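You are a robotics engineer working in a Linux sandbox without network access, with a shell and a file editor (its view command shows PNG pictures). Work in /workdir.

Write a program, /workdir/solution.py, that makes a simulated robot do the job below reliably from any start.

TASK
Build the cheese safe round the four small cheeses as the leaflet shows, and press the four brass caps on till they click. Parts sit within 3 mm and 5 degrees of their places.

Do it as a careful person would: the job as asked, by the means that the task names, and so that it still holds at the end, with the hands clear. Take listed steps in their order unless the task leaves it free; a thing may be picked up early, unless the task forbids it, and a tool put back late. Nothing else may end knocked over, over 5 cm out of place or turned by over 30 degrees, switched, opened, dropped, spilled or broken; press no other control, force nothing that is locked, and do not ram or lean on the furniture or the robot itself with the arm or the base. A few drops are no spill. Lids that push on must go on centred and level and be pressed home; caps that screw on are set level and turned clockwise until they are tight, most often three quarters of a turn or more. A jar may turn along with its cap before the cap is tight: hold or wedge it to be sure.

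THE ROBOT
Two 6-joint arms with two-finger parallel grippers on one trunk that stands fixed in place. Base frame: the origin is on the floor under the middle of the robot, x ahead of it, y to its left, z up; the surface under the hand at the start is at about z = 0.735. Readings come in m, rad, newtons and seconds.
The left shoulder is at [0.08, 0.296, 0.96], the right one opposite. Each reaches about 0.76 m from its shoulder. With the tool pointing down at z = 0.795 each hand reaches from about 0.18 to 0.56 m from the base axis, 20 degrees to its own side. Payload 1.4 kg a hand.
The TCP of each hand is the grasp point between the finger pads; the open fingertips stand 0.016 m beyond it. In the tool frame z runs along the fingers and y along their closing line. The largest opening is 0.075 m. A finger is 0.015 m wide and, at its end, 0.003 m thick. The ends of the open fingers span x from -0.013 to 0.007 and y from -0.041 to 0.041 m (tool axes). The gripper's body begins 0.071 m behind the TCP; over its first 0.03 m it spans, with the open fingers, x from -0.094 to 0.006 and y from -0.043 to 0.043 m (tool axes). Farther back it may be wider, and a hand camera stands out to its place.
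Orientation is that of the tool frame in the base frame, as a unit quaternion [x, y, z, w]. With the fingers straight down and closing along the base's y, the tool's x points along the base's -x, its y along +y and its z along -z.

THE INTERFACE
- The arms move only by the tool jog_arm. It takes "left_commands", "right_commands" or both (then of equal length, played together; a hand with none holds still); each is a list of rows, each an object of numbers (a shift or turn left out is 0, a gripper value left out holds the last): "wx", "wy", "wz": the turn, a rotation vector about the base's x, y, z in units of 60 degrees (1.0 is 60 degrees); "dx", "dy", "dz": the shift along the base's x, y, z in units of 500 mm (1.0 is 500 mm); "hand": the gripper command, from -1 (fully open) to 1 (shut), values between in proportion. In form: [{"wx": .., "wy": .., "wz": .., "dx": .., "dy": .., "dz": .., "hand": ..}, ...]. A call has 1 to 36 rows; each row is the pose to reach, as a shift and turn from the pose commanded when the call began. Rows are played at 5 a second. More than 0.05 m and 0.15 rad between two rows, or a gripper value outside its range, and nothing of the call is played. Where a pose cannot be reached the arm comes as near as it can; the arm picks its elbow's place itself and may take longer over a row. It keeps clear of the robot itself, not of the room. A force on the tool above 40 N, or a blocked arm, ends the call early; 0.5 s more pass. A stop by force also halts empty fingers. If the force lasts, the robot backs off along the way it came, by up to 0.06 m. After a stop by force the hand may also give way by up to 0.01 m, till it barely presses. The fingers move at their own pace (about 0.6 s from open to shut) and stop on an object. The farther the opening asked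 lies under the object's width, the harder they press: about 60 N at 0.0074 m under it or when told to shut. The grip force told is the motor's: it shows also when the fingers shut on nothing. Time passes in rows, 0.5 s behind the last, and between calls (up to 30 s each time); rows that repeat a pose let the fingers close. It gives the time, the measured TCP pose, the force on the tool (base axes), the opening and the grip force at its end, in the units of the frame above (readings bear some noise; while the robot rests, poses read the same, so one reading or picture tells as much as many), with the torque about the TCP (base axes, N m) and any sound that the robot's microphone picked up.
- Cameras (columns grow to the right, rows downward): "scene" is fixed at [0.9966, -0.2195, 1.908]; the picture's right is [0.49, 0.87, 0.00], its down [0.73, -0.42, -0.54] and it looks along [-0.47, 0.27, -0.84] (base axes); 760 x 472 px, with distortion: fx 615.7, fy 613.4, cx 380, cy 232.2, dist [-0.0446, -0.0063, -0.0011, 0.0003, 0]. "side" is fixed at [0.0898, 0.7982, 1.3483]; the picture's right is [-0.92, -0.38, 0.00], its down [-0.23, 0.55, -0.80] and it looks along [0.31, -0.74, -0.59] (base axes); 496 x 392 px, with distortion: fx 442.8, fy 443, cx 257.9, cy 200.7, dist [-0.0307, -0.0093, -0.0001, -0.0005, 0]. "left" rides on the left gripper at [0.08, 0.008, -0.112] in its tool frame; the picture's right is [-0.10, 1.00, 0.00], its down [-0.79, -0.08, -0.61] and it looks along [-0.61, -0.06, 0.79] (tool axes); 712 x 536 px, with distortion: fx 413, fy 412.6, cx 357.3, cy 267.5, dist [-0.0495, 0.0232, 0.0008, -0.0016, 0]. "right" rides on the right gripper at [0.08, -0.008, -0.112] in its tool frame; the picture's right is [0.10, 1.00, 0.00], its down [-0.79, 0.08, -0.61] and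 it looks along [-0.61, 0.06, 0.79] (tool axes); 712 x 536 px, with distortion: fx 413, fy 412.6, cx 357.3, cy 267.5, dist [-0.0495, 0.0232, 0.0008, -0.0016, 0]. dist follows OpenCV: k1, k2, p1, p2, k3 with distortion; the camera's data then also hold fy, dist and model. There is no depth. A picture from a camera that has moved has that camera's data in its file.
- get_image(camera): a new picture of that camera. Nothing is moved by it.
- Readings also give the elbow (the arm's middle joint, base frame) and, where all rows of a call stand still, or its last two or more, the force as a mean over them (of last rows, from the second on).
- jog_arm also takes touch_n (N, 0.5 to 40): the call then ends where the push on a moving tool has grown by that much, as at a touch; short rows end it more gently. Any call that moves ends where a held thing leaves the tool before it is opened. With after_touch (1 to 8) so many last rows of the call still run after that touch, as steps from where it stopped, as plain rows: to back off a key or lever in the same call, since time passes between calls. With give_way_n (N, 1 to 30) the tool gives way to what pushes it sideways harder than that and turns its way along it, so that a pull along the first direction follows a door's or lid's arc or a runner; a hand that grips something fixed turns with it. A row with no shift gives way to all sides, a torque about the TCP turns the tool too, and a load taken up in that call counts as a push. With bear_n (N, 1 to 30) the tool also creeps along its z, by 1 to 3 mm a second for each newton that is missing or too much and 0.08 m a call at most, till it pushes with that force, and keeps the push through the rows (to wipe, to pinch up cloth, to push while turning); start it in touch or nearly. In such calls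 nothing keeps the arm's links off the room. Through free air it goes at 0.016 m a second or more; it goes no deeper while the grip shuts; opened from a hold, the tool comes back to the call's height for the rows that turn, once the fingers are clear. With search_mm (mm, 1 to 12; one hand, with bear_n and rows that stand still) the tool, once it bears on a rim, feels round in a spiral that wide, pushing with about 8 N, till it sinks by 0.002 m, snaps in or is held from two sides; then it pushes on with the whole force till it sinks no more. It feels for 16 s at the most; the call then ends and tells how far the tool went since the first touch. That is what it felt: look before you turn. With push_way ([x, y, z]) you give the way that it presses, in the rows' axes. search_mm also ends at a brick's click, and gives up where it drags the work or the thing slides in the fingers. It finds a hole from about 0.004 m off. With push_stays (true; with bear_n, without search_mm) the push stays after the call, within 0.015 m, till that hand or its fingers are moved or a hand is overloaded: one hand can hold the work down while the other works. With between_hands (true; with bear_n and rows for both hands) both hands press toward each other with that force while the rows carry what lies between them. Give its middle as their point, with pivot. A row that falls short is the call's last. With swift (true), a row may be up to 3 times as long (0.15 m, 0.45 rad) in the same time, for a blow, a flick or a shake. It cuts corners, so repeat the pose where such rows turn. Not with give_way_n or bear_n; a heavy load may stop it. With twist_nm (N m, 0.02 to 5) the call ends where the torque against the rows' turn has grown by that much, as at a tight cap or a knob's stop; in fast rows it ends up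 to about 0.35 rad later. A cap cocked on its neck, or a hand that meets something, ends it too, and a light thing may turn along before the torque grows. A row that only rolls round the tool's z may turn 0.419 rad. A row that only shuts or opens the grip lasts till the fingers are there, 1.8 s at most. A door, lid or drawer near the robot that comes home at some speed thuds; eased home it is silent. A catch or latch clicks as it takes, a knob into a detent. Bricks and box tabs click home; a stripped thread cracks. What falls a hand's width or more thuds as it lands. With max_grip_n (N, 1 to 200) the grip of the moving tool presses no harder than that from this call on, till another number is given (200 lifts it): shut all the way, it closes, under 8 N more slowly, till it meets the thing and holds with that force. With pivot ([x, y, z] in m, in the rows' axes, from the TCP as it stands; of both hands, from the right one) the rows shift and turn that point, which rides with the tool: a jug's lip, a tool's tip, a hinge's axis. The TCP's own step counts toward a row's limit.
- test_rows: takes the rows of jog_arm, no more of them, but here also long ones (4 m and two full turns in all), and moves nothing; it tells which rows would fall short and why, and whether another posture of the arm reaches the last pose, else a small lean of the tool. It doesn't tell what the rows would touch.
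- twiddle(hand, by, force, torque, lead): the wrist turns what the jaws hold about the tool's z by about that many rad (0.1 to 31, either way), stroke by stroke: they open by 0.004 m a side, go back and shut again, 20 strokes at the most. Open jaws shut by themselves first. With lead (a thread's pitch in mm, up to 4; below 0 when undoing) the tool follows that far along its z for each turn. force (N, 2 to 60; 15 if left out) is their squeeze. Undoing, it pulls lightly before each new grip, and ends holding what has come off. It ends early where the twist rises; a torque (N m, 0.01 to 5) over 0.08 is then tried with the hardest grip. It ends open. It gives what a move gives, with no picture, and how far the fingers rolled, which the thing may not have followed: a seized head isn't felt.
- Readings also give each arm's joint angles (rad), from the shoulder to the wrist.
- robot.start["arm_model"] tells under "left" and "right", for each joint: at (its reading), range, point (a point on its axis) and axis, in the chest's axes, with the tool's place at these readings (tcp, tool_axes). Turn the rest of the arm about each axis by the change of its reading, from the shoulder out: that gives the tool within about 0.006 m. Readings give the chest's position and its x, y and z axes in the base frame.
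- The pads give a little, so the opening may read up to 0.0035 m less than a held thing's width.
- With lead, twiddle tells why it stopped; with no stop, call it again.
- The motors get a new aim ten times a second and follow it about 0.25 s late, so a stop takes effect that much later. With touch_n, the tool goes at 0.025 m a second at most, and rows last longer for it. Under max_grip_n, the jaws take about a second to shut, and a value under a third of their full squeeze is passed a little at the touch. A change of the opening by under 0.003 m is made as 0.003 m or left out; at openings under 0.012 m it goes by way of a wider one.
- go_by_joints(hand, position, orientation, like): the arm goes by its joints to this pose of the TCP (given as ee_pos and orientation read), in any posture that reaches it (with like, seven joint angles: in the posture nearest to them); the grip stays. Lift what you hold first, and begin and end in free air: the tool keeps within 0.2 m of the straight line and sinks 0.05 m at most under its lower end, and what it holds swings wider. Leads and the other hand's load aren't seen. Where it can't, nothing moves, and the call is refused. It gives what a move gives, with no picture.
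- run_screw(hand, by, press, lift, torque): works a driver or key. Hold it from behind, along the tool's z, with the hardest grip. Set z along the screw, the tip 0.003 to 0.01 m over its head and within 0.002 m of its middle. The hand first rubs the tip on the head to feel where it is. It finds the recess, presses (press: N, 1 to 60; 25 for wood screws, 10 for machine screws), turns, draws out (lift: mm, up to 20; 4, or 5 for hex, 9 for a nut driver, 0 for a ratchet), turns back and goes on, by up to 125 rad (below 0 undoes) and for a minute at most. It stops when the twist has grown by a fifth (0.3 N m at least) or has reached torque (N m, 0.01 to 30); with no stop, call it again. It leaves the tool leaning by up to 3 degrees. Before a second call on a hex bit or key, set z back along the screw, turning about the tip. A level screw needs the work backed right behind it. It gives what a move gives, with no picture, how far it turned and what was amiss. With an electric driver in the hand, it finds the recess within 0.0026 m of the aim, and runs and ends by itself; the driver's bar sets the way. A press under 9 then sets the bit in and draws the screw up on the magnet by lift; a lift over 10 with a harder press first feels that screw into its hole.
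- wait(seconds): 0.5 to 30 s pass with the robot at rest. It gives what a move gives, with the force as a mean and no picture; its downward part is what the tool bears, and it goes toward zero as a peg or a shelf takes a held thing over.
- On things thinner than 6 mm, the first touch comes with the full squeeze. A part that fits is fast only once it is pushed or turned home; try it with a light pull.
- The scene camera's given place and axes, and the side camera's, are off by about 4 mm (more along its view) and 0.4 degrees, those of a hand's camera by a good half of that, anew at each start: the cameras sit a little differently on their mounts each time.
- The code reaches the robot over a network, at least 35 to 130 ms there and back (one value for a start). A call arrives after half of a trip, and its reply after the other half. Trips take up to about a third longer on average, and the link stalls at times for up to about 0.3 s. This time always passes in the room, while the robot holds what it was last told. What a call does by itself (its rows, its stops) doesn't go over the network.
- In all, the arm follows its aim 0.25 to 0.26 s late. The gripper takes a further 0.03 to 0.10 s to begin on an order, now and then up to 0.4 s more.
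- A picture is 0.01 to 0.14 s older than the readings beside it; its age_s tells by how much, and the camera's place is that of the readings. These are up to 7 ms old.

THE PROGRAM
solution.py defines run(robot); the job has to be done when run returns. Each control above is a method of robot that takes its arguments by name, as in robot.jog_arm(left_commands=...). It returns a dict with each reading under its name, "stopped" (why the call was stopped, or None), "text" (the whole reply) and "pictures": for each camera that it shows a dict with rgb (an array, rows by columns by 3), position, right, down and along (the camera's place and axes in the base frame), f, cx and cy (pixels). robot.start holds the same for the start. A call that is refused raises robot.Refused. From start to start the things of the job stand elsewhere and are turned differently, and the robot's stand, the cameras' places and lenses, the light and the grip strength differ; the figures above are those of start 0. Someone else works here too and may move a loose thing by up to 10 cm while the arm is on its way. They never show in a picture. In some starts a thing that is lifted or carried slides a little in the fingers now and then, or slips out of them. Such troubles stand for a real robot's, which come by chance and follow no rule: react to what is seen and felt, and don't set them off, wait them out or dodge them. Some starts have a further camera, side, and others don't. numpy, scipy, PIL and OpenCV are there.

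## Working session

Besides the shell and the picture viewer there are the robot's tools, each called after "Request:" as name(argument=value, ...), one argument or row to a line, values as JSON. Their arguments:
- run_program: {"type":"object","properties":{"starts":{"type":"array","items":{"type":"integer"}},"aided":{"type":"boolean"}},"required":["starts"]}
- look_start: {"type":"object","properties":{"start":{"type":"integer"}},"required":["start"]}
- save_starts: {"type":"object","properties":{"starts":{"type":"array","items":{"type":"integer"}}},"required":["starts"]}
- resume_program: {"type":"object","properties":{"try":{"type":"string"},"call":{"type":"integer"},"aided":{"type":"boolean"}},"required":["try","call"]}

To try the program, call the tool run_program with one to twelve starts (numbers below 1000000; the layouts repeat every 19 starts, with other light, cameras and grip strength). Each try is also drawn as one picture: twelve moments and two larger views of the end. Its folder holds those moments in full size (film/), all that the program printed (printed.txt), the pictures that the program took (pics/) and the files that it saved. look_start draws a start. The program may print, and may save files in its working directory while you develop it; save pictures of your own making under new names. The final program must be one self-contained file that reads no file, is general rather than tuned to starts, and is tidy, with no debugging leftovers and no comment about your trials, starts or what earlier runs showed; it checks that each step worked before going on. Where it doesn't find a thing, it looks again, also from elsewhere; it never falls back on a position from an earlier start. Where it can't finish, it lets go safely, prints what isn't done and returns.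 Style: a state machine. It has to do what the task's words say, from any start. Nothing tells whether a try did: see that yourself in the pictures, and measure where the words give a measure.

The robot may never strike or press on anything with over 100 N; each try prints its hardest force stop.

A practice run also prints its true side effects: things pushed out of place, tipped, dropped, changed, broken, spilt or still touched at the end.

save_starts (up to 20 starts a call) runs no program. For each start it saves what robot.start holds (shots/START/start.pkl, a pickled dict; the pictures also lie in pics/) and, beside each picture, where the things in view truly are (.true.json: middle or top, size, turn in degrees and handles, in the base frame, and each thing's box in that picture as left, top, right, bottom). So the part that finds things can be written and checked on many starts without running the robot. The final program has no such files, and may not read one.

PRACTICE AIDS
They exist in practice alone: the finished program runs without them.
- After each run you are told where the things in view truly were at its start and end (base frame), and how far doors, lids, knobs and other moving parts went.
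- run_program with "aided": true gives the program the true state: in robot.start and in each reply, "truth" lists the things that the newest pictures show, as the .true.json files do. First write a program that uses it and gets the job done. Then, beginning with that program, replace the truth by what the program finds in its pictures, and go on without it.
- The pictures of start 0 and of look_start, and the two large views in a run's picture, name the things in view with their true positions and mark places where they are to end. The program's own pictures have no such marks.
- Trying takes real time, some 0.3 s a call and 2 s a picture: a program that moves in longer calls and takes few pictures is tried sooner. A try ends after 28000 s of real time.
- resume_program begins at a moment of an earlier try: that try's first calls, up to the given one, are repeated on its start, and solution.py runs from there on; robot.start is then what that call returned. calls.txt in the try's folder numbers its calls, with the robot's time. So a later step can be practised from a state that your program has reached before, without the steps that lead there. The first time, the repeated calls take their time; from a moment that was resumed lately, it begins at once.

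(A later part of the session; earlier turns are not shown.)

```bash
cd /workdir; cat src/26_hand* src/30_camera* src/40_fit* src/50_belief*
```

```text
# ---------------------------------------------------------------- the hand
# A finger's sections, in mm along the tool's z: its rear edge's x, and its inner and outer face's y from the pad.

FINGER = np.array([(15.2, -4.5, 0, 2.6), (11.3, -8, 0, 3.2), (1.5, -17, 0, 5), (-12.2, -29, 0.8, 7.4),
                   (-30, -45.4, 1.9, 14.8), (-44, -62, 2.5, 20.7), (-57, -94, 3, 25), (-71, -94, 3, 25)])
FINGER_FRONT, WIDEST = 6.5, 0.075
MOUNTS = {"left": pose(rot([-0.49668, -0.54725, 1.60188]), [0.0795, 0.0079, -0.1112]),
          "right": pose(rot([-0.53382, -0.48385, 1.41534]), [0.0795, -0.0077, -0.112])}


@functools.lru_cache(maxsize=None)
def hand_shape(opening_mm):
    """The gripper as it hides things from a camera, and the outline of its fingers."""
    solids, edges = [box((-95, 8), 50, (-110, -68)), box((-20, 9), 50, (-75, -56))], []
    for s in (1, -1):
        def at(x, y, z):
            return np.array([x, s * (opening_mm / 2 + y), z])
        for rows in (FINGER[:4], FINGER[3:6], FINGER[5:]):
            solids.append(Solid([at(x, y, z) * MM for z, rear, *faces in rows for x in (rear, FINGER_FRONT) for y in faces]))
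        for (z0, rear0, inner0, outer0), (z1, rear1, inner1, outer1) in zip(FINGER[:5], FINGER[1:6]):
            edges.append(line(at(FINGER_FRONT, outer0, z0), at(FINGER_FRONT, outer1, z1), (0, -s, 0), (0, 0, 0), DARK, 2.5))
            if z1 > -40:
                edges.append(line(at(rear0, inner0, z0), at(rear1, inner1, z1), (0, s, 0), (0, 0, 0), DARK, 3))
        edges.append(line(at(FINGER_FRONT, 0, 15), at(-4.5, 0, 15), (0, s, 0), (0, 0, 0), DARK, 2.5))
    return Shape(solids, edges)


@functools.lru_cache(maxsize=None)
def hand_balls(opening_mm):
    """The gripper and its camera as balls (x, y, z, radius), to keep them clear of things."""
    balls = []
    for z in (15.2, 10, 4, -3, -11, -20, -30, -42, -55, -68):
        rear, inner, outer = (np.interp(-z, -FINGER[:, 0], FINGER[:, k]) for k in (1, 2, 3))
        r = min((outer - inner) / 2, 7)
        for x in np.linspace(rear + r, FINGER_FRONT - r, int((FINGER_FRONT - rear) / (4 + r)) + 2):
            balls += [(x, s * (opening_mm / 2 + y), min(z, 15.2 - r), r) for s in (1, -1) for y in {inner + r, outer - r}]
    balls += [(x, y, -80, 13) for x in np.linspace(-82, -4, 5) for y in np.linspace(-36, 36, 5)]
    balls += [(-44, 0, z, 36) for z in (-110, -135, -160)]
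    balls += [(x, 0, -118, 9) for x in (0, 15, 30, 45)] + [(70, 0, -115, 16), (82, 0, -114, 26)]
    return np.array(balls) * MM


LIMBS = [(1, Shape([box(45, 45, (-40, 310))])), (2, Shape([box(42, 42, (-45, 290))])), (3, Shape([box(38, 38, (-30, 110))])),
         (5, Shape([box(32, 32, (-20, 70))]))]

# ---------------------------------------------------------------- pictures

class Picture:
    """One picture with its lens, and the cue maps in which the parts' edges are sought."""

    def __init__(self, camera, data):
        self.camera = camera
        self.rgb = np.asarray(data["rgb"], np.float32)
        self.focal = np.array([data["f"], data.get("fy", data["f"])])
        self.centre = np.array([data["cx"], data["cy"]]) - 0.5
        self.dist = np.asarray(data.get("dist", np.zeros(5)), float)
        self.size = np.array(self.rgb.shape[1::-1])
        u, _, v = np.linalg.svd(np.array([data["right"], data["down"], data["along"]]).T)
        self.given = pose(u @ v, data["position"])
        self.maps = {}

    def project(self, P):
        xy = P[..., :2] / np.maximum(P[..., 2:], 1e-3)
        x, y = xy[..., 0], xy[..., 1]
        k1, k2, p1, p2 = self.dist[:4]
        r = np.minimum(x * x + y * y, 1.6)
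        gain = 1 + r * (k1 + k2 * r)
        bent = np.stack([x * gain + 2 * p1 * x * y + p2 * (r + 2 * x * x),
                         y * gain + 2 * p2 * x * y + p1 * (r + 2 * y * y)], -1)
        return bent * self.focal + self.centre

    def rays(self, uv):
        K = np.array([[self.focal[0], 0, self.centre[0]], [0, self.focal[1], self.centre[1]], [0, 0, 1]])
        xy = cv2.undistortPoints(np.asarray(uv, float).reshape(-1, 1, 2), K, self.dist).reshape(-1, 2)
        return np.c_[xy, np.ones(len(xy))]

    def shows(self, P, border=4):
        uv = self.project(P)
        return (P[..., 2] > 0.02) & np.all((uv > border) & (uv < self.size - 1 - border), -1)

    def cues(self, blur):
        """Maps in which a part stands out by about one from what is round it."""
        if blur not in self.maps:
            if blur == 0:
                r, g, b = cv2.split(np.log(cv2.GaussianBlur(self.rgb, (0, 0), 0.7) + 12))
                light = (r + g + b) / 3
                self.maps[0] = np.stack([b / 0.45, (g - r) / 0.3, light / 0.25,
                                         (0.3 * r + 0.7 * g - b) / 0.35, -light / 0.5, light / 0.2])
            else:
                self.maps[blur] = np.stack([cv2.GaussianBlur(m, (0, 0), blur) for m in self.cues(0)])
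        return self.maps[blur]


def pick(image, uv):
    uv = uv.astype(np.float32)
    return cv2.remap(image, uv[..., 0], uv[..., 1], cv2.INTER_LINEAR, borderMode=cv2.BORDER_REPLICATE)


def contrast(maps, cue, inside, outside):
    """How well the cue maps step down from the inside points to the outside ones; edges run along axis 1."""
    step = np.zeros(inside.shape[:2], np.float32)
    for c in np.unique(cue):
        own = cue == c
        d = pick(maps[c], inside[:, own]) - pick(maps[c], outside[:, own])
        step[:, own] = np.abs(d) * 0.7 if c == ANY else d
    return np.clip(step, -0.4, 1)


# ---------------------------------------------------------------- fitting a shape to a picture

class Outline:
    """Edge samples of a shape at a pose T in the camera's axes, as they fall in the picture."""

    def __init__(self, picture, edges, T):
        self.edges, self.cue = edges, edges[:, CUE].astype(int)
        P = apply(T, edges[:, AT])
        self.uv = picture.project(P)
        along = unit(picture.project(P + 1e-4 * edges[:, ALONG] @ T[:3, :3].T) - self.uv)
        normal = np.c_[-along[:, 1], along[:, 0]]
        inward = picture.project(P + 1e-4 * edges[:, INWARD] @ T[:3, :3].T) - self.uv
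        self.normal = normal * np.where((normal * inward).sum(1) < 0, -1, 1)[:, None]
        n = self.normal * picture.focal / P[:, 2:]
        pull = np.c_[n, -(n * P[:, :2]).sum(1) / P[:, 2]] @ T[:3, :3]
        self.slope = np.c_[pull, np.cross(edges[:, AT], pull)]      # pixels along the normal per change of pose

    def weigh(self, root):
        """For a doubt of root times its transpose: how each sample moves with it, and how much each should count.
        The few samples that alone fix some direction count for more."""
        slope = self.slope @ root
        say = (slope @ np.linalg.inv(slope.T @ slope + np.eye(6) * len(slope) * 0.05) * slope).sum(1) + 1e-9
        return slope, 0.4 / len(say) + 0.6 * say / say.sum()


def search_pose(picture, edges, T, root, rng):
    """Coarse to fine random search for the pose, among those that the doubt allows, whose edges show best."""
    edges = edges[::max(1, len(edges) // 130)]
    outline = Outline(picture, edges, T)
    slope, weight = outline.weigh(root)
    gram = slope.T @ (slope * weight[:, None])
    reach = np.sqrt(np.trace(gram))
    if reach < 1.2:
        return T
    levels = [w for w in (12, 8, 5, 3, 2, 1.5) if w <= max(1.5, 0.6 * reach)]
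    z = np.vstack([np.zeros((1, 6)), rng.normal(size=(int(np.clip(120 * reach, 300, 1800)), 6)) * 1.25])
    for width in levels + [1.5]:
        d = z @ root.T
        R = T[:3, :3] @ Rotation.from_rotvec(d[:, 3:]).as_matrix()
        P = edges[:, AT] @ R.transpose(0, 2, 1) + apply(T, d[:, :3])[:, None]
        uv = picture.project(P.astype(np.float32))
        step = contrast(picture.cues(width / 2 if width > 2 else 0), outline.cue,
                        uv + outline.normal * width, uv - outline.normal * width)
        step[np.any((uv < 1) | (uv > picture.size - 2), -1)] = 0.15
        order = np.argsort(0.006 * (z ** 2).sum(1) - step @ weight)
        best = z[order[:24]]
        jitter = np.linalg.cholesky(np.linalg.inv(gram * (3.0 / width) ** 2 + np.eye(6) * 3))
        z = np.vstack([best, np.repeat(best, 18, 0) + rng.normal(size=(24 * 18, 6)) @ jitter.T])
    return T @ step_pose(root @ best[0])


def find_edges(picture, outline, reach):
    """For each sample: the distance to the likeliest edge along its normal, and how clear that edge is."""
    s = np.arange(-np.ceil(reach) - 2, np.ceil(reach) + 2.1, 0.5)
    path = outline.uv + s[:, None, None] * outline.normal
    beside = np.c_[-outline.normal[:, 1], outline.normal[:, 0]]
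    colour = sum(pick(picture.rgb, path + beside * k) for k in (-1.0, 0.0, 1.0)) / 3
    change = np.linalg.norm(colour[3:] + colour[2:-1] - colour[1:-2] - colour[:-3], axis=2) / 2
    middle, s = (path[1:-2] + path[2:-1]) / 2, (s[1:-2] + s[2:-1]) / 2
    clear = contrast(picture.cues(0), outline.cue, middle + 1.5 * outline.normal, middle - 1.5 * outline.normal)
    clear = np.where(outline.cue == ANY, np.maximum(clear, np.minimum(change / 25, 0.7)), clear)
    peak = np.zeros(change.shape, bool)
    peak[1:-1] = (change[1:-1] >= change[2:]) & (change[1:-1] > change[:-2]) & (change[1:-1] > 3)
    merit = peak * np.maximum(clear, 0) * np.sqrt(np.minimum(change, 30)) * np.exp(-(s[:, None] / reach) ** 2)
    k, i = np.clip(merit.argmax(0), 1, len(s) - 2), np.arange(len(outline.uv))
    a, b, c = change[k - 1, i], change[k, i], change[k + 1, i]
    offset = s[k] + 0.5 * np.clip(0.5 * (a - c) / np.minimum(a - 2 * b + c, -1e-6), -1, 1)
    return offset, np.where(merit[k, i] > 0, np.clip((clear[k, i] - 0.1) / 0.5, 0, 1), 0)


class Fit:
    """What a picture tells of a pose: information and evidence about its change from the expected one."""

    def __init__(self, picture, visible, expected, cov, rng, noise=0.35):
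        self.T, self.share, self.count, self.surprise = expected, 0.0, 0, 0.0
        edges = visible(expected)
        if len(edges) < 8:
            return
        root = np.linalg.cholesky(cov + np.eye(6) * 1e-14)
        T = search_pose(picture, edges, expected, root, rng)
        prior = np.linalg.inv(cov + np.eye(6) * 1e-14)
        for turn, reach in enumerate((3.5, 2.5, 2.0, 1.5)):
            if turn < 2:
                edges = visible(T)
                if len(edges) < 8:
                    return
            outline = Outline(picture, edges, T)
            offset, clear = find_edges(picture, outline, reach)
            now = pose_step(inv(expected) @ T)
            wanted = offset + outline.slope @ now
            for _ in range(4):
                miss = wanted - outline.slope @ now
                weight = clear / (1 + (miss / (0.4 * reach)) ** 2) ** 2
                weight /= noise ** 2 * (3 + weight.sum() / 25)       # neighbouring samples share their errors
                self.information = outline.slope.T @ (outline.slope * weight[:, None])
                self.evidence = outline.slope.T @ (wanted * weight)
                now = np.linalg.solve(prior + self.information, self.evidence)
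            T = expected @ step_pose(now)
        self.T, self.edges = T, edges
        self.miss = wanted - outline.slope @ now
        self.found = (clear > 0.3) & (np.abs(self.miss) < 1.0)
        self.count, self.share = len(edges), self.found @ outline.weigh(root)[1]
        self.surprise = now @ prior @ now



# ---------------------------------------------------------------- where things are, and how surely

class Belief:
    """One Kalman filter over the arms' errors, the cameras' errors and the poses of all things."""

    def __init__(self):
        self.cov, self.nodes = np.zeros((0, 0)), []

    def add(self, node, cov):
        node.block = slice(len(self.cov), len(self.cov) + len(cov))
        self.cov = np.pad(self.cov, (0, len(cov)))
        self.cov[node.block, node.block] = cov
        self.nodes.append(node)

    def relative(self, origin, node):
        """A node's pose in the axes of another (None for the room's), and how that varies with the state."""
        T, J = node.locate()
        if origin is None:
            return T, J
        A, K = origin.locate()
        T = inv(A) @ T
        return T, J - adjoint(inv(T)) @ K

    def doubt(self, origin, node):
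        J = self.relative(origin, node)[1]
        return J @ self.cov @ J.T

    def learn(self, origin, node, information, evidence):
        """Takes in a measurement of a node's pose, given as a change from what relative() tells."""
        T, J = self.relative(origin, node)
        shared = self.cov @ J.T
        prior = J @ shared
        mix = np.linalg.inv(np.eye(6) + information @ prior)
        wanted = T @ step_pose(prior @ mix @ evidence)
        self.correct(shared @ mix @ evidence)
        rest = pose_step(inv(self.relative(origin, node)[0]) @ wanted)
        self.correct(shared @ mix @ information @ rest)
        self.cov -= shared @ mix @ information @ shared.T
        self.cov = (self.cov + self.cov.T) / 2

    def correct(self, change):
        for node in self.nodes:
            node.correct(change[node.block])

    def rewrite(self, block, J, noise):
        """Replaces some states by J times the old state, plus noise."""
        rows = J @ self.cov
        own = rows @ J.T + noise
        self.cov[block], self.cov[:, block] = rows, rows.T
        self.cov[block, block] = own


class Frame:
    """A pose that rides on a parent, or stands in the room."""

    def __init__(self, belief, T, cov, parent=None):
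        self.belief, self.local, self.parent = belief, T, parent
        belief.add(self, cov)

    @property
    def T(self):
        return self.local if self.parent is None else self.parent.T @ self.local

    def locate(self):
        T, J = (np.eye(4), np.zeros((6, len(self.belief.cov)))) if self.parent is None else self.parent.locate()
        J = adjoint(inv(self.local)) @ J
        J[:, self.block] += np.eye(6)
        return T @ self.local, J

    def correct(self, change):
        self.local = self.local @ step_pose(change)

    def loosen(self, cov):
        self.belief.cov[self.block, self.block] += cov

    def reset(self, T, cov, parent=None):
        self.local, self.parent = T, parent
        self.belief.rewrite(self.block, np.zeros((6, len(self.belief.cov))), cov)

    def hand_to(self, parent):
        """From now on it rides on another parent."""
        self.local, J = self.belief.relative(parent, self)
        self.parent = parent
        self.belief.rewrite(self.block, J, 0)


# ---------------------------------------------------------------- an arm's chain
# Joints: swing, shoulder, elbow, wrist pitch, wrist yaw and roll, all zero with the arm straight up.

UPPER_ARM, FOREARM, WRIST, BEND = 0.264, 0.25225, 0.074, 0.2402
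WRIST_TO_TCP = shift(0.044, 0, 0.16635)
JOINT_AXES = (2, 1, 1, 1, 0, 2)
LOWEST = np.array([-2.5, -1.5359, 0.0349, -1.5359, -1.5359, -2.0595])
HIGHEST = np.array([2.5, 2.0595, 3.0543, 1.5359, 1.5359, 2.0595])
WEIGHTS = ((1, 0.13, 1.2), (2, 0.12, 1.0), (3, 0.04, 0.45), (4, 0.03, 0.4), (5, 0.08, 0.6))   # link, reach, kg


class Chain:
    """An arm's links: as its motors report them, and as they truly lie, which is learnt from pictures."""

    LINKS, SAG, PLAY, SLOP = slice(0, 36), slice(36, 40), 40, slice(41, 47)
    SLOP_SIZE = np.array([0.07, 0.07, 0.09, 0.1, 0.1, 0.1]) * DEG

    def __init__(self, belief, side, q):
        self.belief, self.q, self.slack = belief, q, 0.0
        self.root = np.array([0.06, 0.3 if side == "left" else -0.3, 0.96])
        self.drawn = [shift(*self.root), shift(0.02, 0, 0), pose(ry(-BEND), (0, 0, UPPER_ARM)),
                      pose(ry(BEND), (0, 0, FOREARM)), shift(0, 0, WRIST), np.eye(4)]
        self.errors = np.zeros(47)
        self.errors[self.PLAY] = 0.17 * DEG
        links = np.tile(np.r_[[1.5 * MM] * 3, [0.2 * DEG] * 3], (6, 1))
        links[np.arange(6), 3 + np.array(JOINT_AXES)] = 2.2 * DEG
        belief.add(self, np.diag(np.r_[links.ravel(), np.array([0.12, 0.15, 0.35, 0.3]) * DEG, 0.06 * DEG, self.SLOP_SIZE] ** 2))
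        self.correct(0)

    def correct(self, change):
        self.errors += change
        self.built = [D @ step_pose(e) for D, e in zip(self.drawn, self.errors[self.LINKS].reshape(6, 6))]

    @staticmethod
    def unfold(links, q):
        frames = [np.eye(4)]
        for j, link in enumerate(links):
            frames.append(frames[-1] @ link @ pose(turn_about(JOINT_AXES[j], q[..., j])))
        return frames[1:] + [frames[-1] @ WRIST_TO_TCP]

    def reported(self, q):
        """The tool's pose as the robot reads and takes it."""
        return self.unfold(self.drawn, q)[-1]

    def strain(self, q):
        """The torques that the arm's weight puts on shoulder, elbow and wrist."""
        F = self.unfold(self.drawn, q)
        moments = [(k, kg * 9.81, F[k][..., :3, 3] + reach * F[k][..., :3, 2]) for k, reach, kg in WEIGHTS]
        return np.stack([sum(w * (np.cross(UP, p - F[j][..., :3, 3]) * F[j][..., :3, JOINT_AXES[j]]).sum(-1)
                             for k, w, p in moments if k >= j) for j in range(1, 5)], -1)

    def frames(self, q):
        """Where the links and, last, the tool truly lie at these joint readings."""
        true = q + self.errors[self.SLOP]
        true[..., 0] += self.slack * self.errors[self.PLAY]
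        true[..., 1:5] += self.errors[self.SAG] * self.strain(q)
        return self.unfold(self.built, true)

    @property
    def T(self):
        return self.frames(self.q)[-1]

    def locate(self):
        F = self.frames(self.q)
        back, own = inv(F[-1]), np.zeros((6, len(self.errors)))
        for j in range(6):
            own[:, 6 * j:6 * j + 6] = adjoint(back @ (F[j - 1] if j else np.eye(4)) @ self.built[j])
        joints = own[:, np.arange(6) * 6 + 3 + JOINT_AXES]
        own[:, self.SAG], own[:, self.PLAY], own[:, self.SLOP] = joints[:, 1:5] * self.strain(self.q), joints[:, 0] * self.slack, joints
        J = np.zeros((6, len(self.belief.cov)))
        J[:, self.block] = own
        return F[-1], J

    def slack_at(self, swing):
        """The swing joint has play: the arm trails its motor, from -1 to 1 times that play."""
        return np.clip(self.slack - (swing - self.q[0]) / max(self.errors[self.PLAY], 0.03 * DEG), -1, 1)

    def advance(self, q, travel=0.0):
        """The joints now read q; what was learnt about their slop fades with the way they have gone."""
        way = np.abs(q - self.q) + travel
        keep = np.exp(-(way + 0.3 * way.max()) / (np.array([1, 8, 8, 8, 8, 1]) * DEG + 4 * DEG))
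        block = slice(self.block.start + self.SLOP.start, self.block.stop)
        J = np.zeros((6, len(self.belief.cov)))
        J[:, block] = np.diag(keep)
        self.belief.rewrite(block, J, np.diag(self.SLOP_SIZE ** 2 * (1 - keep ** 2)))
        self.errors[self.SLOP] *= keep
        self.slack, self.q = self.slack_at(q[0]), q

    def joints_for_reported(self, T):
        """Joint readings for reported tool poses; out of reach, those of the stretched arm."""
        W = (T @ inv(WRIST_TO_TCP))[..., :3, 3] - self.root
        swing = heading(W)
        M = rz(-swing) @ T[..., :3, :3]
        yaw, pitch = -np.arcsin(np.clip(M[..., 1, 2], -1, 1)), np.arctan2(M[..., 0, 2], M[..., 2, 2]) % (2 * np.pi)
        N = rx(-yaw) @ ry(-pitch) @ M
        out, up = np.hypot(W[..., 0], W[..., 1]) - 0.02 - WRIST * np.sin(pitch), W[..., 2] - WRIST * np.cos(pitch)
        fold = np.arccos(np.clip((out ** 2 + up ** 2 - UPPER_ARM ** 2 - FOREARM ** 2) / (2 * UPPER_ARM * FOREARM), -1, 1))
        shoulder = np.arctan2(out, up) - np.arctan2(FOREARM * np.sin(fold), UPPER_ARM + FOREARM * np.cos(fold))
        return np.stack([swing, shoulder, fold + BEND, pitch - shoulder - fold - BEND, yaw, heading(N[..., 0])], -1)

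    def joints_for(self, T, rounds=4):
        """Joint readings that truly bring the tool to T, and how many rad are to spare (below 0: out of reach)."""
        ideal = self.joints_for_reported(T)
        q = ideal.copy()
        for _ in range(rounds):
            q = q + wrap(ideal - self.joints_for_reported(self.frames(q)[-1]))
        spare = np.minimum(q - LOWEST, HIGHEST - q).min(-1)
        straight = np.minimum(q[..., 2], ideal[..., 2]) - BEND - 0.15
        return q, np.minimum(np.minimum(spare, straight), 1.35 - np.abs(q[..., 4]))
```

```bash
cd /workdir; cat src/60_arm*
```

```text
# ---------------------------------------------------------------- moving an arm

class Trouble(Exception):
    """A step did not go as it should."""


DOWN = np.diag([-1.0, 1.0, -1.0])
STIFFNESS = np.array([80.0, 80, 80, 10, 10, 10])        # N m per rad
SHAKE = np.array([0.6, 1.2, -1.2, 1, 1, 1]) * DEG


def tool_pose(p, head=0.0, tilt=0.0):
    """The tool at p, its back towards the heading head, and its fingers tilted that way from straight down."""
    return pose(rz(head) @ ry(-tilt) @ DOWN, p)


class Arm(Chain):
    def __init__(self, cell, side):
        self.cell, self.side, self.held = cell, side, None
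        self.claims = []            # postures that the other arm has to leave free
        self.signs = np.array([1, 1, 1, 1, 1, 1]) if side == "right" else np.array([-1, 1, 1, 1, -1, -1])
        super().__init__(cell.belief, side, self.joint_reading(cell.robot.start))
        self.read(cell.robot.start)
        self.aim, self.aim_known = self.reported(self.q), False
        self.trim = np.array([0, -0.08, -0.14, 0.11, 0, 0]) * DEG

    def joint_reading(self, reply):
        return (np.array(reply[self.side + "_joint angles"])[[0, 1, 3, 4, 5, 6]] - [0, 0, 0, 0, np.pi / 2, 0]) * self.signs

    def read(self, reply, travel=0.0):
        """Takes in a reply; joint angles and tool pose are noisy each in its way, so both are used."""
        q = self.joint_reading(reply)
        F = self.unfold(self.drawn, q)
        told = pose(Rotation.from_quat(reply[self.side + "_orientation"]).as_matrix(), reply[self.side + "_ee_pos"])
        J = np.array([adjoint(inv(F[-1]) @ F[j])[:, 3 + JOINT_AXES[j]] for j in range(6)]).T
        noise = spread(0.15, 0.045) / (0.04 * DEG) ** 2
        self.advance(q + J.T @ np.linalg.solve(J @ J.T + noise, pose_step(inv(F[-1]) @ told)), travel)
        self.opening, self.squeeze = reply[self.side + "_opening"], reply[self.side + "_grasp_force"]
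        self.force = np.array(reply.get(self.side + "_mean force") or reply[self.side + "_wrist_force"])

    def play(self, aims, opening=None, **options):
        """Sends reported tool poses as rows and lets the arm come to rest. Returns why it was stopped, if it was."""
        aims = aims + aims[-1:] * 2
        for first in range(0, len(aims), 36):
            part = aims[first:first + 36]
            steps = [np.r_[(T[:3, 3] - self.aim[:3, 3]) / 0.5, rotvec(T[:3, :3] @ self.aim[:3, :3].T) / (60 * DEG)] for T in part]
            rows = [dict(zip(("dx", "dy", "dz", "wx", "wy", "wz"), map(float, s))) for s in steps]
            for row in rows if opening is not None else ():
                row["hand"] = float(np.clip(1 - 2 * opening / WIDEST, -1, 1))
            reply = self.cell.robot.jog_arm(**{self.side + "_commands": rows}, **options)
            self.cell.take(reply)
            self.aim = part[-1]
            if reply["stopped"] or "bear_n" in options or "give_way_n" in options:
                self.aim, self.aim_known = self.reported(self.q), False
            if reply["stopped"]:
                return reply["stopped"]
        return None

    def set_aim(self):
        """In free air: makes the commanded pose a known one again."""
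        T = self.reported(self.q)
        self.cell.take(self.cell.robot.go_by_joints(hand=self.side, position=T[:3, 3].tolist(),
                                                    orientation=Rotation.from_matrix(T[:3, :3]).as_quat().tolist()))
        self.aim, self.aim_known = T, True

    def grip(self, opening, force=200):
        self.play([self.aim], opening, max_grip_n=force)

    # -- room to move

    def balls(self, F, opening, held=True):
        """Hand, arm and load as balls, for link frames F."""
        parts = [placed(F[-1], hand_balls(round(opening / MM))), self.limb_balls(F)]
        if held and self.held:
            parts.append(placed(F[-1] @ self.held.local, self.held.shape.balls))
        return np.concatenate(parts, -2)

    @staticmethod
    def limb_balls(F):
        spots = [(1, 0.13, 0.05), (1, 0.2, 0.05), (2, 0, 0.058), (2, 0.06, 0.046), (2, 0.12, 0.044), (2, 0.18, 0.044),
                 (3, 0, 0.046), (3, 0.04, 0.044), (4, 0, 0.044)]
        return np.concatenate([placed(F[k], np.array([[0, 0, z, r]])) for k, z, r in spots], -2)

    def bulk(self, F):
        """A few large balls round the arm, to keep the two arms apart."""
        hand = np.array([(0, 0, -5, 30), (-25, 0, -40, 45), (-44, 30, -70, 52), (-44, -30, -70, 52), (-44, 0, -130, 42),
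                         (30, 0, -118, 25), (80, 0, -114, 28)]) * MM
        parts = [placed(F[-1], hand), self.limb_balls(F)]
        if self.held:
            parts.append(placed(F[-1] @ self.held.local, self.held.shape.balls[::9] + (0, 0, 0, 0.01)))
        return np.concatenate(parts, -2)

    def room(self, q, opening=None, held=True, ignore=(), far=0.04):
        """The least gap to everything else, for each row of joint readings."""
        F = self.frames(q)
        balls = self.balls(F, self.opening if opening is None else opening, held)
        gap = clearance(balls, self.cell.obstacles(ignore), far)
        gap = np.minimum(gap, (balls[..., 2] - balls[..., 3]).min(1) - TABLE)
        if self.other not in ignore:
            mine = self.bulk(F)
            others = self.other.bulk(self.other.frames(np.array([self.other.q, *self.other.claims]))).reshape(-1, 4)
            apart_by = np.linalg.norm(mine[:, :, None, :3] - others[:, :3], axis=-1) - mine[..., 3:] - others[:, 3]
            gap = np.minimum(gap, apart_by.min((1, 2)))
        return np.minimum(gap, self.room_to_self(F))

    def room_to_self(self, F):
        """Keeps the hand off the trunk, the shelf and its own upper arm."""
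        hand = self.bulk(F)[:, :7]
        trunk = hand[..., 0] - hand[..., 3] - 0.125
        shoulder = np.linalg.norm(hand[..., :3] - self.root, axis=-1) - hand[..., 3] - 0.08
        return np.minimum(trunk, shoulder).min(1)

    # -- paths

    def stride(self, a, b):
        """About how far the hand goes between two postures."""
        return (np.abs(a - b) * [0.5, 0.5, 0.4, 0.25, 0.2, 0.12]).sum(-1)

    def ways_out(self, q, margin):
        """From a tight spot: straight ways up or back along the fingers, each as far as needed to gain room."""
        T, gap, ways = self.frames(q)[-1], self.room(q[None])[0], [[q]]
        for direction in (UP, unit(UP - T[:3, 2]), -T[:3, 2]) if gap < margin else ():
            line, spare = self.joints_for(pose(T[:3, :3], T[:3, 3] + np.arange(1, 15)[:, None] * 0.012 * direction), 2)
            gaps = self.room(line)
            good = np.cumprod((spare > 0.02) & (gaps > gap - 0.003)) > 0
            if good.any():
                ways.append([q, *line[:np.argmax(np.minimum(gaps[good], margin + 0.004)) + 1]])
        return ways

    def path_to(self, goal, margin=0.022):
        """A path, as legs of postures, that keeps the margin or nearly as much as its ends have."""
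        exits = [self.ways_out(q, margin) for q in (self.q, goal)]
        mouths = np.array([way[-1] for ways in exits for way in ways])
        spots, gaps = self.frames(mouths)[-1][:, :3, 3], self.room(mouths)

        def free(q):
            away = np.linalg.norm(self.frames(q)[-1][:, None, :3, 3] - spots, axis=-1)
            return self.room(q) > np.minimum((gaps - 0.002 + 0.25 * np.maximum(away - 0.01, 0)).min(1), margin)

        def joined(a, b):
            line = np.linspace(a, b, int(self.stride(a, b) / 0.015) + 3)[1:-1]
            return free(line[len(line) // 8::max(1, len(line) // 4)]).all() and free(line).all()

        def legs(out, corners, back):
            return [leg for leg in (out[1:], *([q] for q in corners), [back[-1]], back[-2::-1]) if leg]

        for out, back in itertools.product(*exits):
            if joined(out[-1], back[-1]):
                return legs(out, [], back)
        trees = [[(way, [way[-1]]) for way in ways] for ways in exits]
        for width in (0.15, 0.25, 0.35, 0.5, 0.5, 0.7):
            share = self.cell.rng.uniform(-0.1, 1.1, (150, 1))
            via = self.q + share * (goal - self.q) + self.cell.rng.normal(size=(150, 6)) * width * [0.6, 1, 1, 1, 0.6, 0.6]
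            via = np.clip(via, LOWEST + (0.1, 0.1, 0.42, 0.1, 0.25, 0.1), HIGHEST - (0.1, 0.1, 0.1, 0.1, 0.25, 0.1))
            via = via[free(via)]
            for q in via[np.argsort(self.stride(via, self.q) + self.stride(via, goal))][:20]:
                links = []
                for tree, ways in zip(trees, exits):
                    near = tree[:len(ways)] + sorted(tree[len(ways):], key=lambda node: self.stride(node[1][-1], q))[:2]
                    links.append(next((node for node in near if joined(node[1][-1], q)), None))
                    if links[-1]:
                        tree.append((links[-1][0], links[-1][1] + [q]))
                if all(links):
                    (out, ahead), (back, behind) = links
                    return legs(out, ahead[1:] + [q] + behind[:0:-1], back)
        raise Trouble("no free path")

    def rest(self):
        """Gets out of the other arm's way and out of the cameras' sight."""
        s = 1 if self.side == "left" else -1
        goal = self.joints_for(tool_pose((0.29, 0.46 * s, 1.06), 0.6 * s, 0.2))[0]
        if self.stride(self.q, goal) > 0.03:
            self.travel(goal, False)

    def travel(self, goal, first=True):
        """Goes round everything to a posture; if it comes first, the other arm makes way."""
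        if not self.aim_known and self.room(self.q[None])[0] > 0.012:
            self.set_aim()
        way = np.linspace(self.q, goal, 12)
        if first and (self.room(way) < np.minimum(self.room(way, ignore=[self.other]), 0.035)).any() and not self.other.held:
            self.other.rest()
        start, aims = self.joints_for_reported(self.aim), []
        for leg in self.path_to(goal):
            for corner in leg:
                T = self.reported(np.linspace(start, corner, 12))
                steps = np.array([apart(A, B) for A, B in zip(T, T[1:])]).max(0) * 11
                rows = int(1.35 * max(steps[0] / 0.044, steps[1] / 0.135, np.abs(corner - start).max() / 0.17)) + 1 + (len(leg) == 1)
                t = np.linspace(0, 1, rows + 1)[1:, None]
                aims += list(self.reported(start + (corner - start) * (0.3 * t + 0.7 * t * t * (3 - 2 * t))))
                start = corner
            aims += aims[-1:]
        stopped = self.play(aims)
        if stopped:
            raise Trouble("stopped on the way: " + stopped)

    # -- fine moves

    def steer(self, *corners, step=0.015, **options):
        """Commands one posture after the other, in rows of at most this step."""
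        start, aims = self.joints_for_reported(self.aim), []
        for corner in corners:
            way, turn = apart(self.reported(start), self.reported(corner))
            rows = int(max(way / step, turn / (6 * step))) + 1
            aims += list(self.reported(np.linspace(start, corner, rows + 1)[1:]))
            start = corner
        return self.play(aims, **options)

    def line(self, T, step=0.015):
        """Takes the tool straight to a true pose."""
        start = self.frames(self.joints_for_reported(self.aim))[-1]
        way, turn = apart(start, T)
        rows = int(max(way / step, turn / (5 * step))) + 1
        stopped = self.play(list(self.reported(self.joints_for(np.array([between(start, T, (k + 1) / rows) for k in range(rows)]))[0])))
        if stopped:
            raise Trouble("stopped on the way: " + stopped)

    def levers(self, q, point):
        """How a point that rides with the tool (given in the room) moves with each joint."""
        F = self.frames(q)
        return np.array([np.cross(F[j][:3, JOINT_AXES[j]], point - F[j][:3, 3]) for j in range(6)]).T

    def pushing(self, q, point, force):
        """The command under which the soft joints, held at q, push with this force at a point."""
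        return q + self.levers(q, point).T @ force / STIFFNESS

    def go(self, T):
        q, spare = self.joints_for(T)
        if spare < 0:
            raise Trouble("out of reach")
        self.travel(q)

    def settle(self, T, point, within, tries=4, shake=1.0):
        """Brings the tool to T, judged sideways at a point in its axes. A fading shake frees the joints of friction."""
        goal = self.joints_for(T)[0]
        for _ in range(tries):
            self.steer(*[goal + self.trim + a * shake * SHAKE for a in (0.6, -0.5, 0.4, -0.3, 0.2, 0)], step=0.03)
            self.slack = 0.0
            self.trim = np.clip(self.trim + 0.3 * (goal - self.q), -0.4 * DEG, 0.4 * DEG)
            miss = apply(self.T, point) - apply(T, point)
            if np.linalg.norm(miss[:2]) < within:
                break
        return miss

    def nodded(self, q, point, drop):
        """The posture in which the shoulder alone has taken a point of the tool's axes lower by drop.
        The other joints stay stuck in their friction, so this move keeps to its line."""
        lever = self.levers(q, apply(self.frames(q)[-1], point))[2, 1]
        return q + np.eye(6)[1] * -drop / lever
```

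```bash
cd /workdir; cat src/70_cell* src/75_plan*
```

```text
# ---------------------------------------------------------------- the table as the robot knows it

LANDMARKS = {"base": 3.0, "roof": 2.0, "panel": 1.0, "rack": 0.8, "post": 0.5}      # how surely each is fitted


class Thing(Frame):
    def __init__(self, belief, kind):
        super().__init__(belief, np.eye(4), spread(1, 1))
        self.kind, self.shape, self.known, self.home = kind, SHAPES[kind], False, False

    def play(self, size):
        """The covariance of a slip by about this many mm: in the fingers if it is held, else where it stands."""
        if isinstance(self.parent, Arm):
            A, cov = adjoint(inv(self.local)), spread(np.array([1, 0.2, 1]) * size, np.array([0.4, 1.5, 0.4]) * size)
        else:
            A = adjoint(inv(self.T) @ pose(None, apply(self.T, self.shape.middle)))
            cov = spread(np.array([1, 1, 0.3]) * size, np.array([0.3, 0.3, 1.5]) * size)
        return A @ cov @ A.T


class Cell:
    """The robot, its cameras and the things before it."""

    def __init__(self, robot):
        self.robot, self.belief, self.rng = robot, Belief(), np.random.default_rng(0)
        self.arms = {side: Arm(self, side) for side in SIDES}
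        self.left, self.right = self.arms.values()
        self.left.other, self.right.other = self.right, self.left
        self.cameras, self.lenses, self.things = {}, {}, []
        for name, data in robot.start["pictures"].items():
            self.lenses[name] = Picture(name, data)
            if name in SIDES:
                self.cameras[name] = Frame(self.belief, MOUNTS[name], spread(np.array([1.3, 1.3, 3]), 0.22), self.arms[name])
            else:
                self.cameras[name] = Frame(self.belief, self.lenses[name].given, spread(np.array([4, 4, 8]), 0.4))

    def take(self, reply):
        self.reply = reply
        for arm in self.arms.values():
            arm.read(reply)

    def known(self, *kinds):
        return [t for t in self.things if t.known and (not kinds or t.kind in kinds)]

    def obstacles(self, ignore=()):
        return [(t.T, t.shape) for t in self.known() if t not in ignore and not isinstance(t.parent, Arm)]

    def snap(self, camera):
        return Picture(camera, self.robot.get_image(camera=camera)["pictures"][camera])

    def blockers(self, but=None, postures=None):
        """All that may hide a thing from a camera: (pose, shape) pairs."""
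        found = [(t.T, t.shape) for t in self.known() if t is not but]
        for arm in self.arms.values():
            F = arm.frames((postures or {}).get(arm, arm.q))
            found += [(F[-1], hand_shape(round(arm.opening / MM)))] + [(F[k], shape) for k, shape in LIMBS]
        return found

    def sight(self, picture, camera_pose, shape, blockers):
        """A function that tells which edges of a shape the picture shows, at a pose in the camera's axes."""
        others = [(inv(T) @ camera_pose, other) for T, other in blockers]

        def visible(T):
            E = shape.seen_from(inv(T)[:3, 3])
            P = apply(T, E[:, AT])
            shown = picture.shows(P)
            return E[shown][~hidden(others, P[shown])]
        return visible

    def see_fingers(self, picture):
        """Learns from the fingers' outline how a hand's camera sits on it."""
        arm, camera = self.arms[picture.camera], self.cameras[picture.camera]
        edges = hand_shape(round(arm.opening / MM, 1)).edges
        fit = Fit(picture, lambda T: edges, inv(camera.local), self.belief.doubt(camera, arm), self.rng)
        if fit.share > 0.6:
            self.belief.learn(camera, arm, fit.information * 0.5, fit.evidence * 0.5)
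        return fit

    def match(self, picture, thing, more=0):
        camera = self.cameras[picture.camera]
        visible = self.sight(picture, camera.T, thing.shape, self.blockers(thing))
        return Fit(picture, visible, self.belief.relative(camera, thing)[0], self.belief.doubt(camera, thing) + more, self.rng)

    def in_view(self, picture, thing):
        """The share of a thing's edges that the picture should show."""
        camera = self.cameras[picture.camera]
        T = self.belief.relative(camera, thing)[0]
        if not picture.shows(apply(T, thing.shape.balls[::7, :3])).any():
            return 0.0
        shown = self.sight(picture, camera.T, thing.shape, self.blockers(thing))(T)
        return len(shown) / max(1, len(thing.shape.seen_from(inv(T)[:3, 3]))) * (len(shown) >= 14)

    def look(self, camera, *wanted):
        """Takes a picture and learns from a few landmarks and the wanted things in it.
        Tells for each thing in sight whether it was found."""
        picture, eye = self.snap(camera), self.cameras[camera]
        shares = {t: self.in_view(picture, t) for t in self.known(*LANDMARKS) + [t for t in wanted if t.known]}
        worth = {t: share * LANDMARKS.get(t.kind, 0.2) / max(0.2, np.linalg.norm(t.T[:3, 3] - eye.T[:3, 3]))
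                 for t, share in shares.items() if share > (0.15 if t in wanted else 0.25)}
        order = sorted(worth, key=worth.get, reverse=True)
        seen = {t: self.see(picture, t) for k, t in enumerate(order) if k < 4 or t in wanted}
        for thing in [t for t in seen if not seen[t] and t in wanted]:
            seen[thing] = any(self.see(picture, thing, thing.play(size)) for size in (0, 2, 6))
        return seen

    def see(self, picture, thing, more=0):
        """Fits one thing, which may have moved by the covariance more, and learns from it."""
        fit = self.match(picture, thing, more)
        if fit.share < (0.65 if np.any(more) else 0.55) or fit.surprise > 30:
            return False
        thing.loosen(more)
        self.belief.learn(self.cameras[picture.camera], thing, fit.information, fit.evidence)
        return True

    def vantages(self, arm, spot, ranges=(0.2, 0.25, 0.32, 0.42)):
        """Free postures from which a hand's camera sees a spot just past the fingertips; the nearer ones first."""
        way, slope, far, roll = (a.ravel() for a in np.meshgrid(np.arange(0, 360, 20) * DEG, np.arange(15, 80, 15) * DEG,
                                                                ranges, np.arange(-80, 81, 40) * DEG))
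        R = rz(way) @ ry(slope) @ np.array([[0, 0, 1.0], [1, 0, 0], [0, 1, 0]]) @ rz(roll)
        eyes = spot - R[:, :, 2] * far[:, None]
        q, spare = arm.joints_for(pose(R @ rx(-15 * DEG), eyes) @ inv(self.cameras[arm.side].local), 1)
        order = [k for k in np.argsort(far + self.rng.uniform(0, 0.15, len(far))) if spare[k] > 0.12][:260]
        return q[order][arm.room(q[order], WIDEST) > 0.03] if order else q[:0]

    def information(self, arm, q, thing, origin):
        """What a hand's camera would tell of a thing from a posture, in the axes of a pose."""
        eye, lens = arm.frames(q)[-1] @ self.cameras[arm.side].local, self.lenses[arm.side]
        T = inv(eye) @ thing.T
        edges = self.sight(lens, eye, thing.shape, self.blockers(thing, {arm: q}))(T)
        if len(edges) < 14:
            return np.zeros((6, 6))
        slope = Outline(lens, edges, T).slope @ adjoint(inv(thing.T) @ origin)
        return slope.T @ slope / (0.5 + len(edges) / 100)

    def watch(self, arm, thing, beside, spot):
        """Brings an empty hand to where its camera best tells how a thing lies to the things beside it, at a spot."""
        origin = pose(None, spot)
        A = adjoint(inv(origin) @ thing.T)
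        prior = np.linalg.inv(A @ self.belief.doubt(beside[0] if beside else None, thing) @ A.T + spread(1.5, 1.5))
        scale = np.array([1, 1, 0.3, 0.03, 0.03, 0.06]) ** 2

        def doubt_after(q):
            own = self.information(arm, q, thing, origin)
            rest = sum(self.information(arm, q, t, origin) for t in beside) + np.linalg.inv(spread(3, 0.7))
            after = np.linalg.inv(prior + own @ np.linalg.solve(own + rest, rest))
            return np.sqrt(np.diag(after) @ scale) + 0.1 * MM * arm.stride(arm.q, q)

        stay = [arm.q] if arm.room(arm.q[None])[0] > 0.025 else []
        for q in sorted(stay + list(self.vantages(arm, spot)[:36]), key=doubt_after)[:3]:
            try:
                if arm.stride(arm.q, q) > 0:
                    arm.travel(q, False)
                return True
            except Trouble:
                continue
        return False


# ---------------------------------------------------------------- choosing a hand and a grip

class Handling:
    """How one kind of part is taken and put; lengths come in mm."""

    def __init__(self, width, force, spare, lift, entry, turns, spots, tilts, reach=0, shorts=(0,)):
        self.width, self.force = width * MM, force
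        self.wide, self.ajar = (width + 2 * spare) * MM, (width + 9) * MM       # the opening before and after the hold
        self.lift = lift * MM                                                   # straight up from where it stood
        self.entry = entry * MM                                                 # above its seat it first meets the safe
        self.shorts = np.array(shorts) * MM                                     # above its seat it may be let go
        self.turns = pose(rz(np.arange(turns) * 2 * np.pi / turns))             # turns that leave it looking the same
        choices = list(itertools.product(spots, tilts))
        self.grips = np.array([tool_pose(np.array([x, 0, z]) * MM, 0, tilt * DEG) @ shift(0, 0, -reach * MM)
                               for (x, z, _), tilt in choices])
        self.costs = np.array([cost + (tilt / 45) ** 2 for (_, _, cost), tilt in choices])


HANDLING = {
    "rack": Handling(14, 60, 10, 35, RECESS, 24, [(0, 38, 0)], range(-20, 51, 10)),
    "cheese": Handling(40, 3, 8, 35, 3, 24, [(0, 21, 0)], range(-30, 41, 10)),
    "post": Handling(22, 60, 9, 40, SHOULDER, 4, [(0, 105, 0), (0, 90, 0), (0, 72, 0.1), (0, 55, 0.4)], range(-20, 71, 10)),
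    "panel": Handling(12, 60, 10, 35, POST_TOP - SHOULDER, 2, [(x, 107, abs(x) / 30) for x in range(-40, 41, 20)],
                      range(-30, 81, 10), shorts=(0, 8, 16, 24, 32)),
    "roof": Handling(26, 60, 10, 35, 23, 24, [(0, 41, 0)], range(-20, 41, 10)),
    "cap": Handling(18, 60, 8, 35, 13, 24, [(0, 10, 0)], [*range(-90, -54, 5), -20, 0, 20, 40, *range(55, 91, 5)], reach=11,
                    shorts=(0, 5)),
}
HOVER = 0.028


def awkwardness(arm, T, opening, ignore=(), need=1.5 * MM):
    """For tool poses: nought if easy, more near the joints' limits and near things, infinite if impossible."""
    q, spare = arm.joints_for(T, 2)
    cost, ok = np.full(len(T), np.inf), spare > 0.05
    if ok.any():
        gap = arm.room(q[ok], opening, False, (arm.other, *ignore), 0.025)
        tight = (np.clip(0.01 - gap, 0, 1) / 0.007) ** 2 + (0.025 - gap) * 15
        cost[ok] = np.where(gap > need, tight, np.inf) + (np.clip(0.35 - spare[ok], 0, 1) / 0.2) ** 2 + 0.1 * q[ok, 4] ** 2
    return cost


def along(arm, T, heights, opening, ignore=(), cost=0.0):
    """The worst awkwardness at these heights above tool poses."""
    cost = np.zeros(len(T)) + cost
    for height in heights:
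        ok = np.isfinite(cost)
        if ok.any():
            cost[ok] = np.maximum(cost[ok], awkwardness(arm, moved(T[ok], UP * height), opening, ignore))
    return cost


def best_put(arm, thing, grips, seats):
    """For each grip: the cost of the easiest seat, which one that is, and how far above it the hand lets go."""
    how, T = HANDLING[thing.kind], (seats[:, None] @ grips).reshape(-1, 4, 4)
    above = along(arm, T, (how.entry + HOVER, max(how.entry, how.shorts[-1])), how.ajar, [thing])
    cost = np.array([along(arm, T, [short], how.ajar, [thing], above) + short / 0.016 for short in how.shorts])
    cost = cost.reshape(-1, len(grips))
    best = cost.argmin(0)
    return cost.min(0), best % len(seats), how.shorts[best // len(seats)]


def ways_to_take(arm, thing):
    """The grips with which a hand can take a thing, and their costs; the easiest first."""
    how = HANDLING[thing.kind]
    grips, cost = (how.turns[:, None] @ how.grips).reshape(-1, 4, 4), np.tile(how.costs, len(how.turns))
    cost = cost + along(arm, thing.T @ grips, (0, how.lift + 0.015), how.wide, [thing])
    easy = np.argsort(cost)[:min(100, np.isfinite(cost).sum())]
    return grips[easy], cost[easy]


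class Move:
    """The easiest way to take one of some things to a place."""

    def __init__(self, cell, things, place):
        self.cost, self.place = np.inf, place
        for thing, arm in itertools.product(things, cell.arms.values()):
            grips, take = ways_to_take(arm, thing)
            if len(grips):
                put, turns, shorts = best_put(arm, thing, grips, place.seats())
                k = np.argmin(take + put)
                if take[k] + put[k] < self.cost:
                    self.cost, self.thing, self.arm, self.grip = take[k] + put[k], thing, arm, grips[k]
                    self.turn, self.short = turns[k], shorts[k]
```

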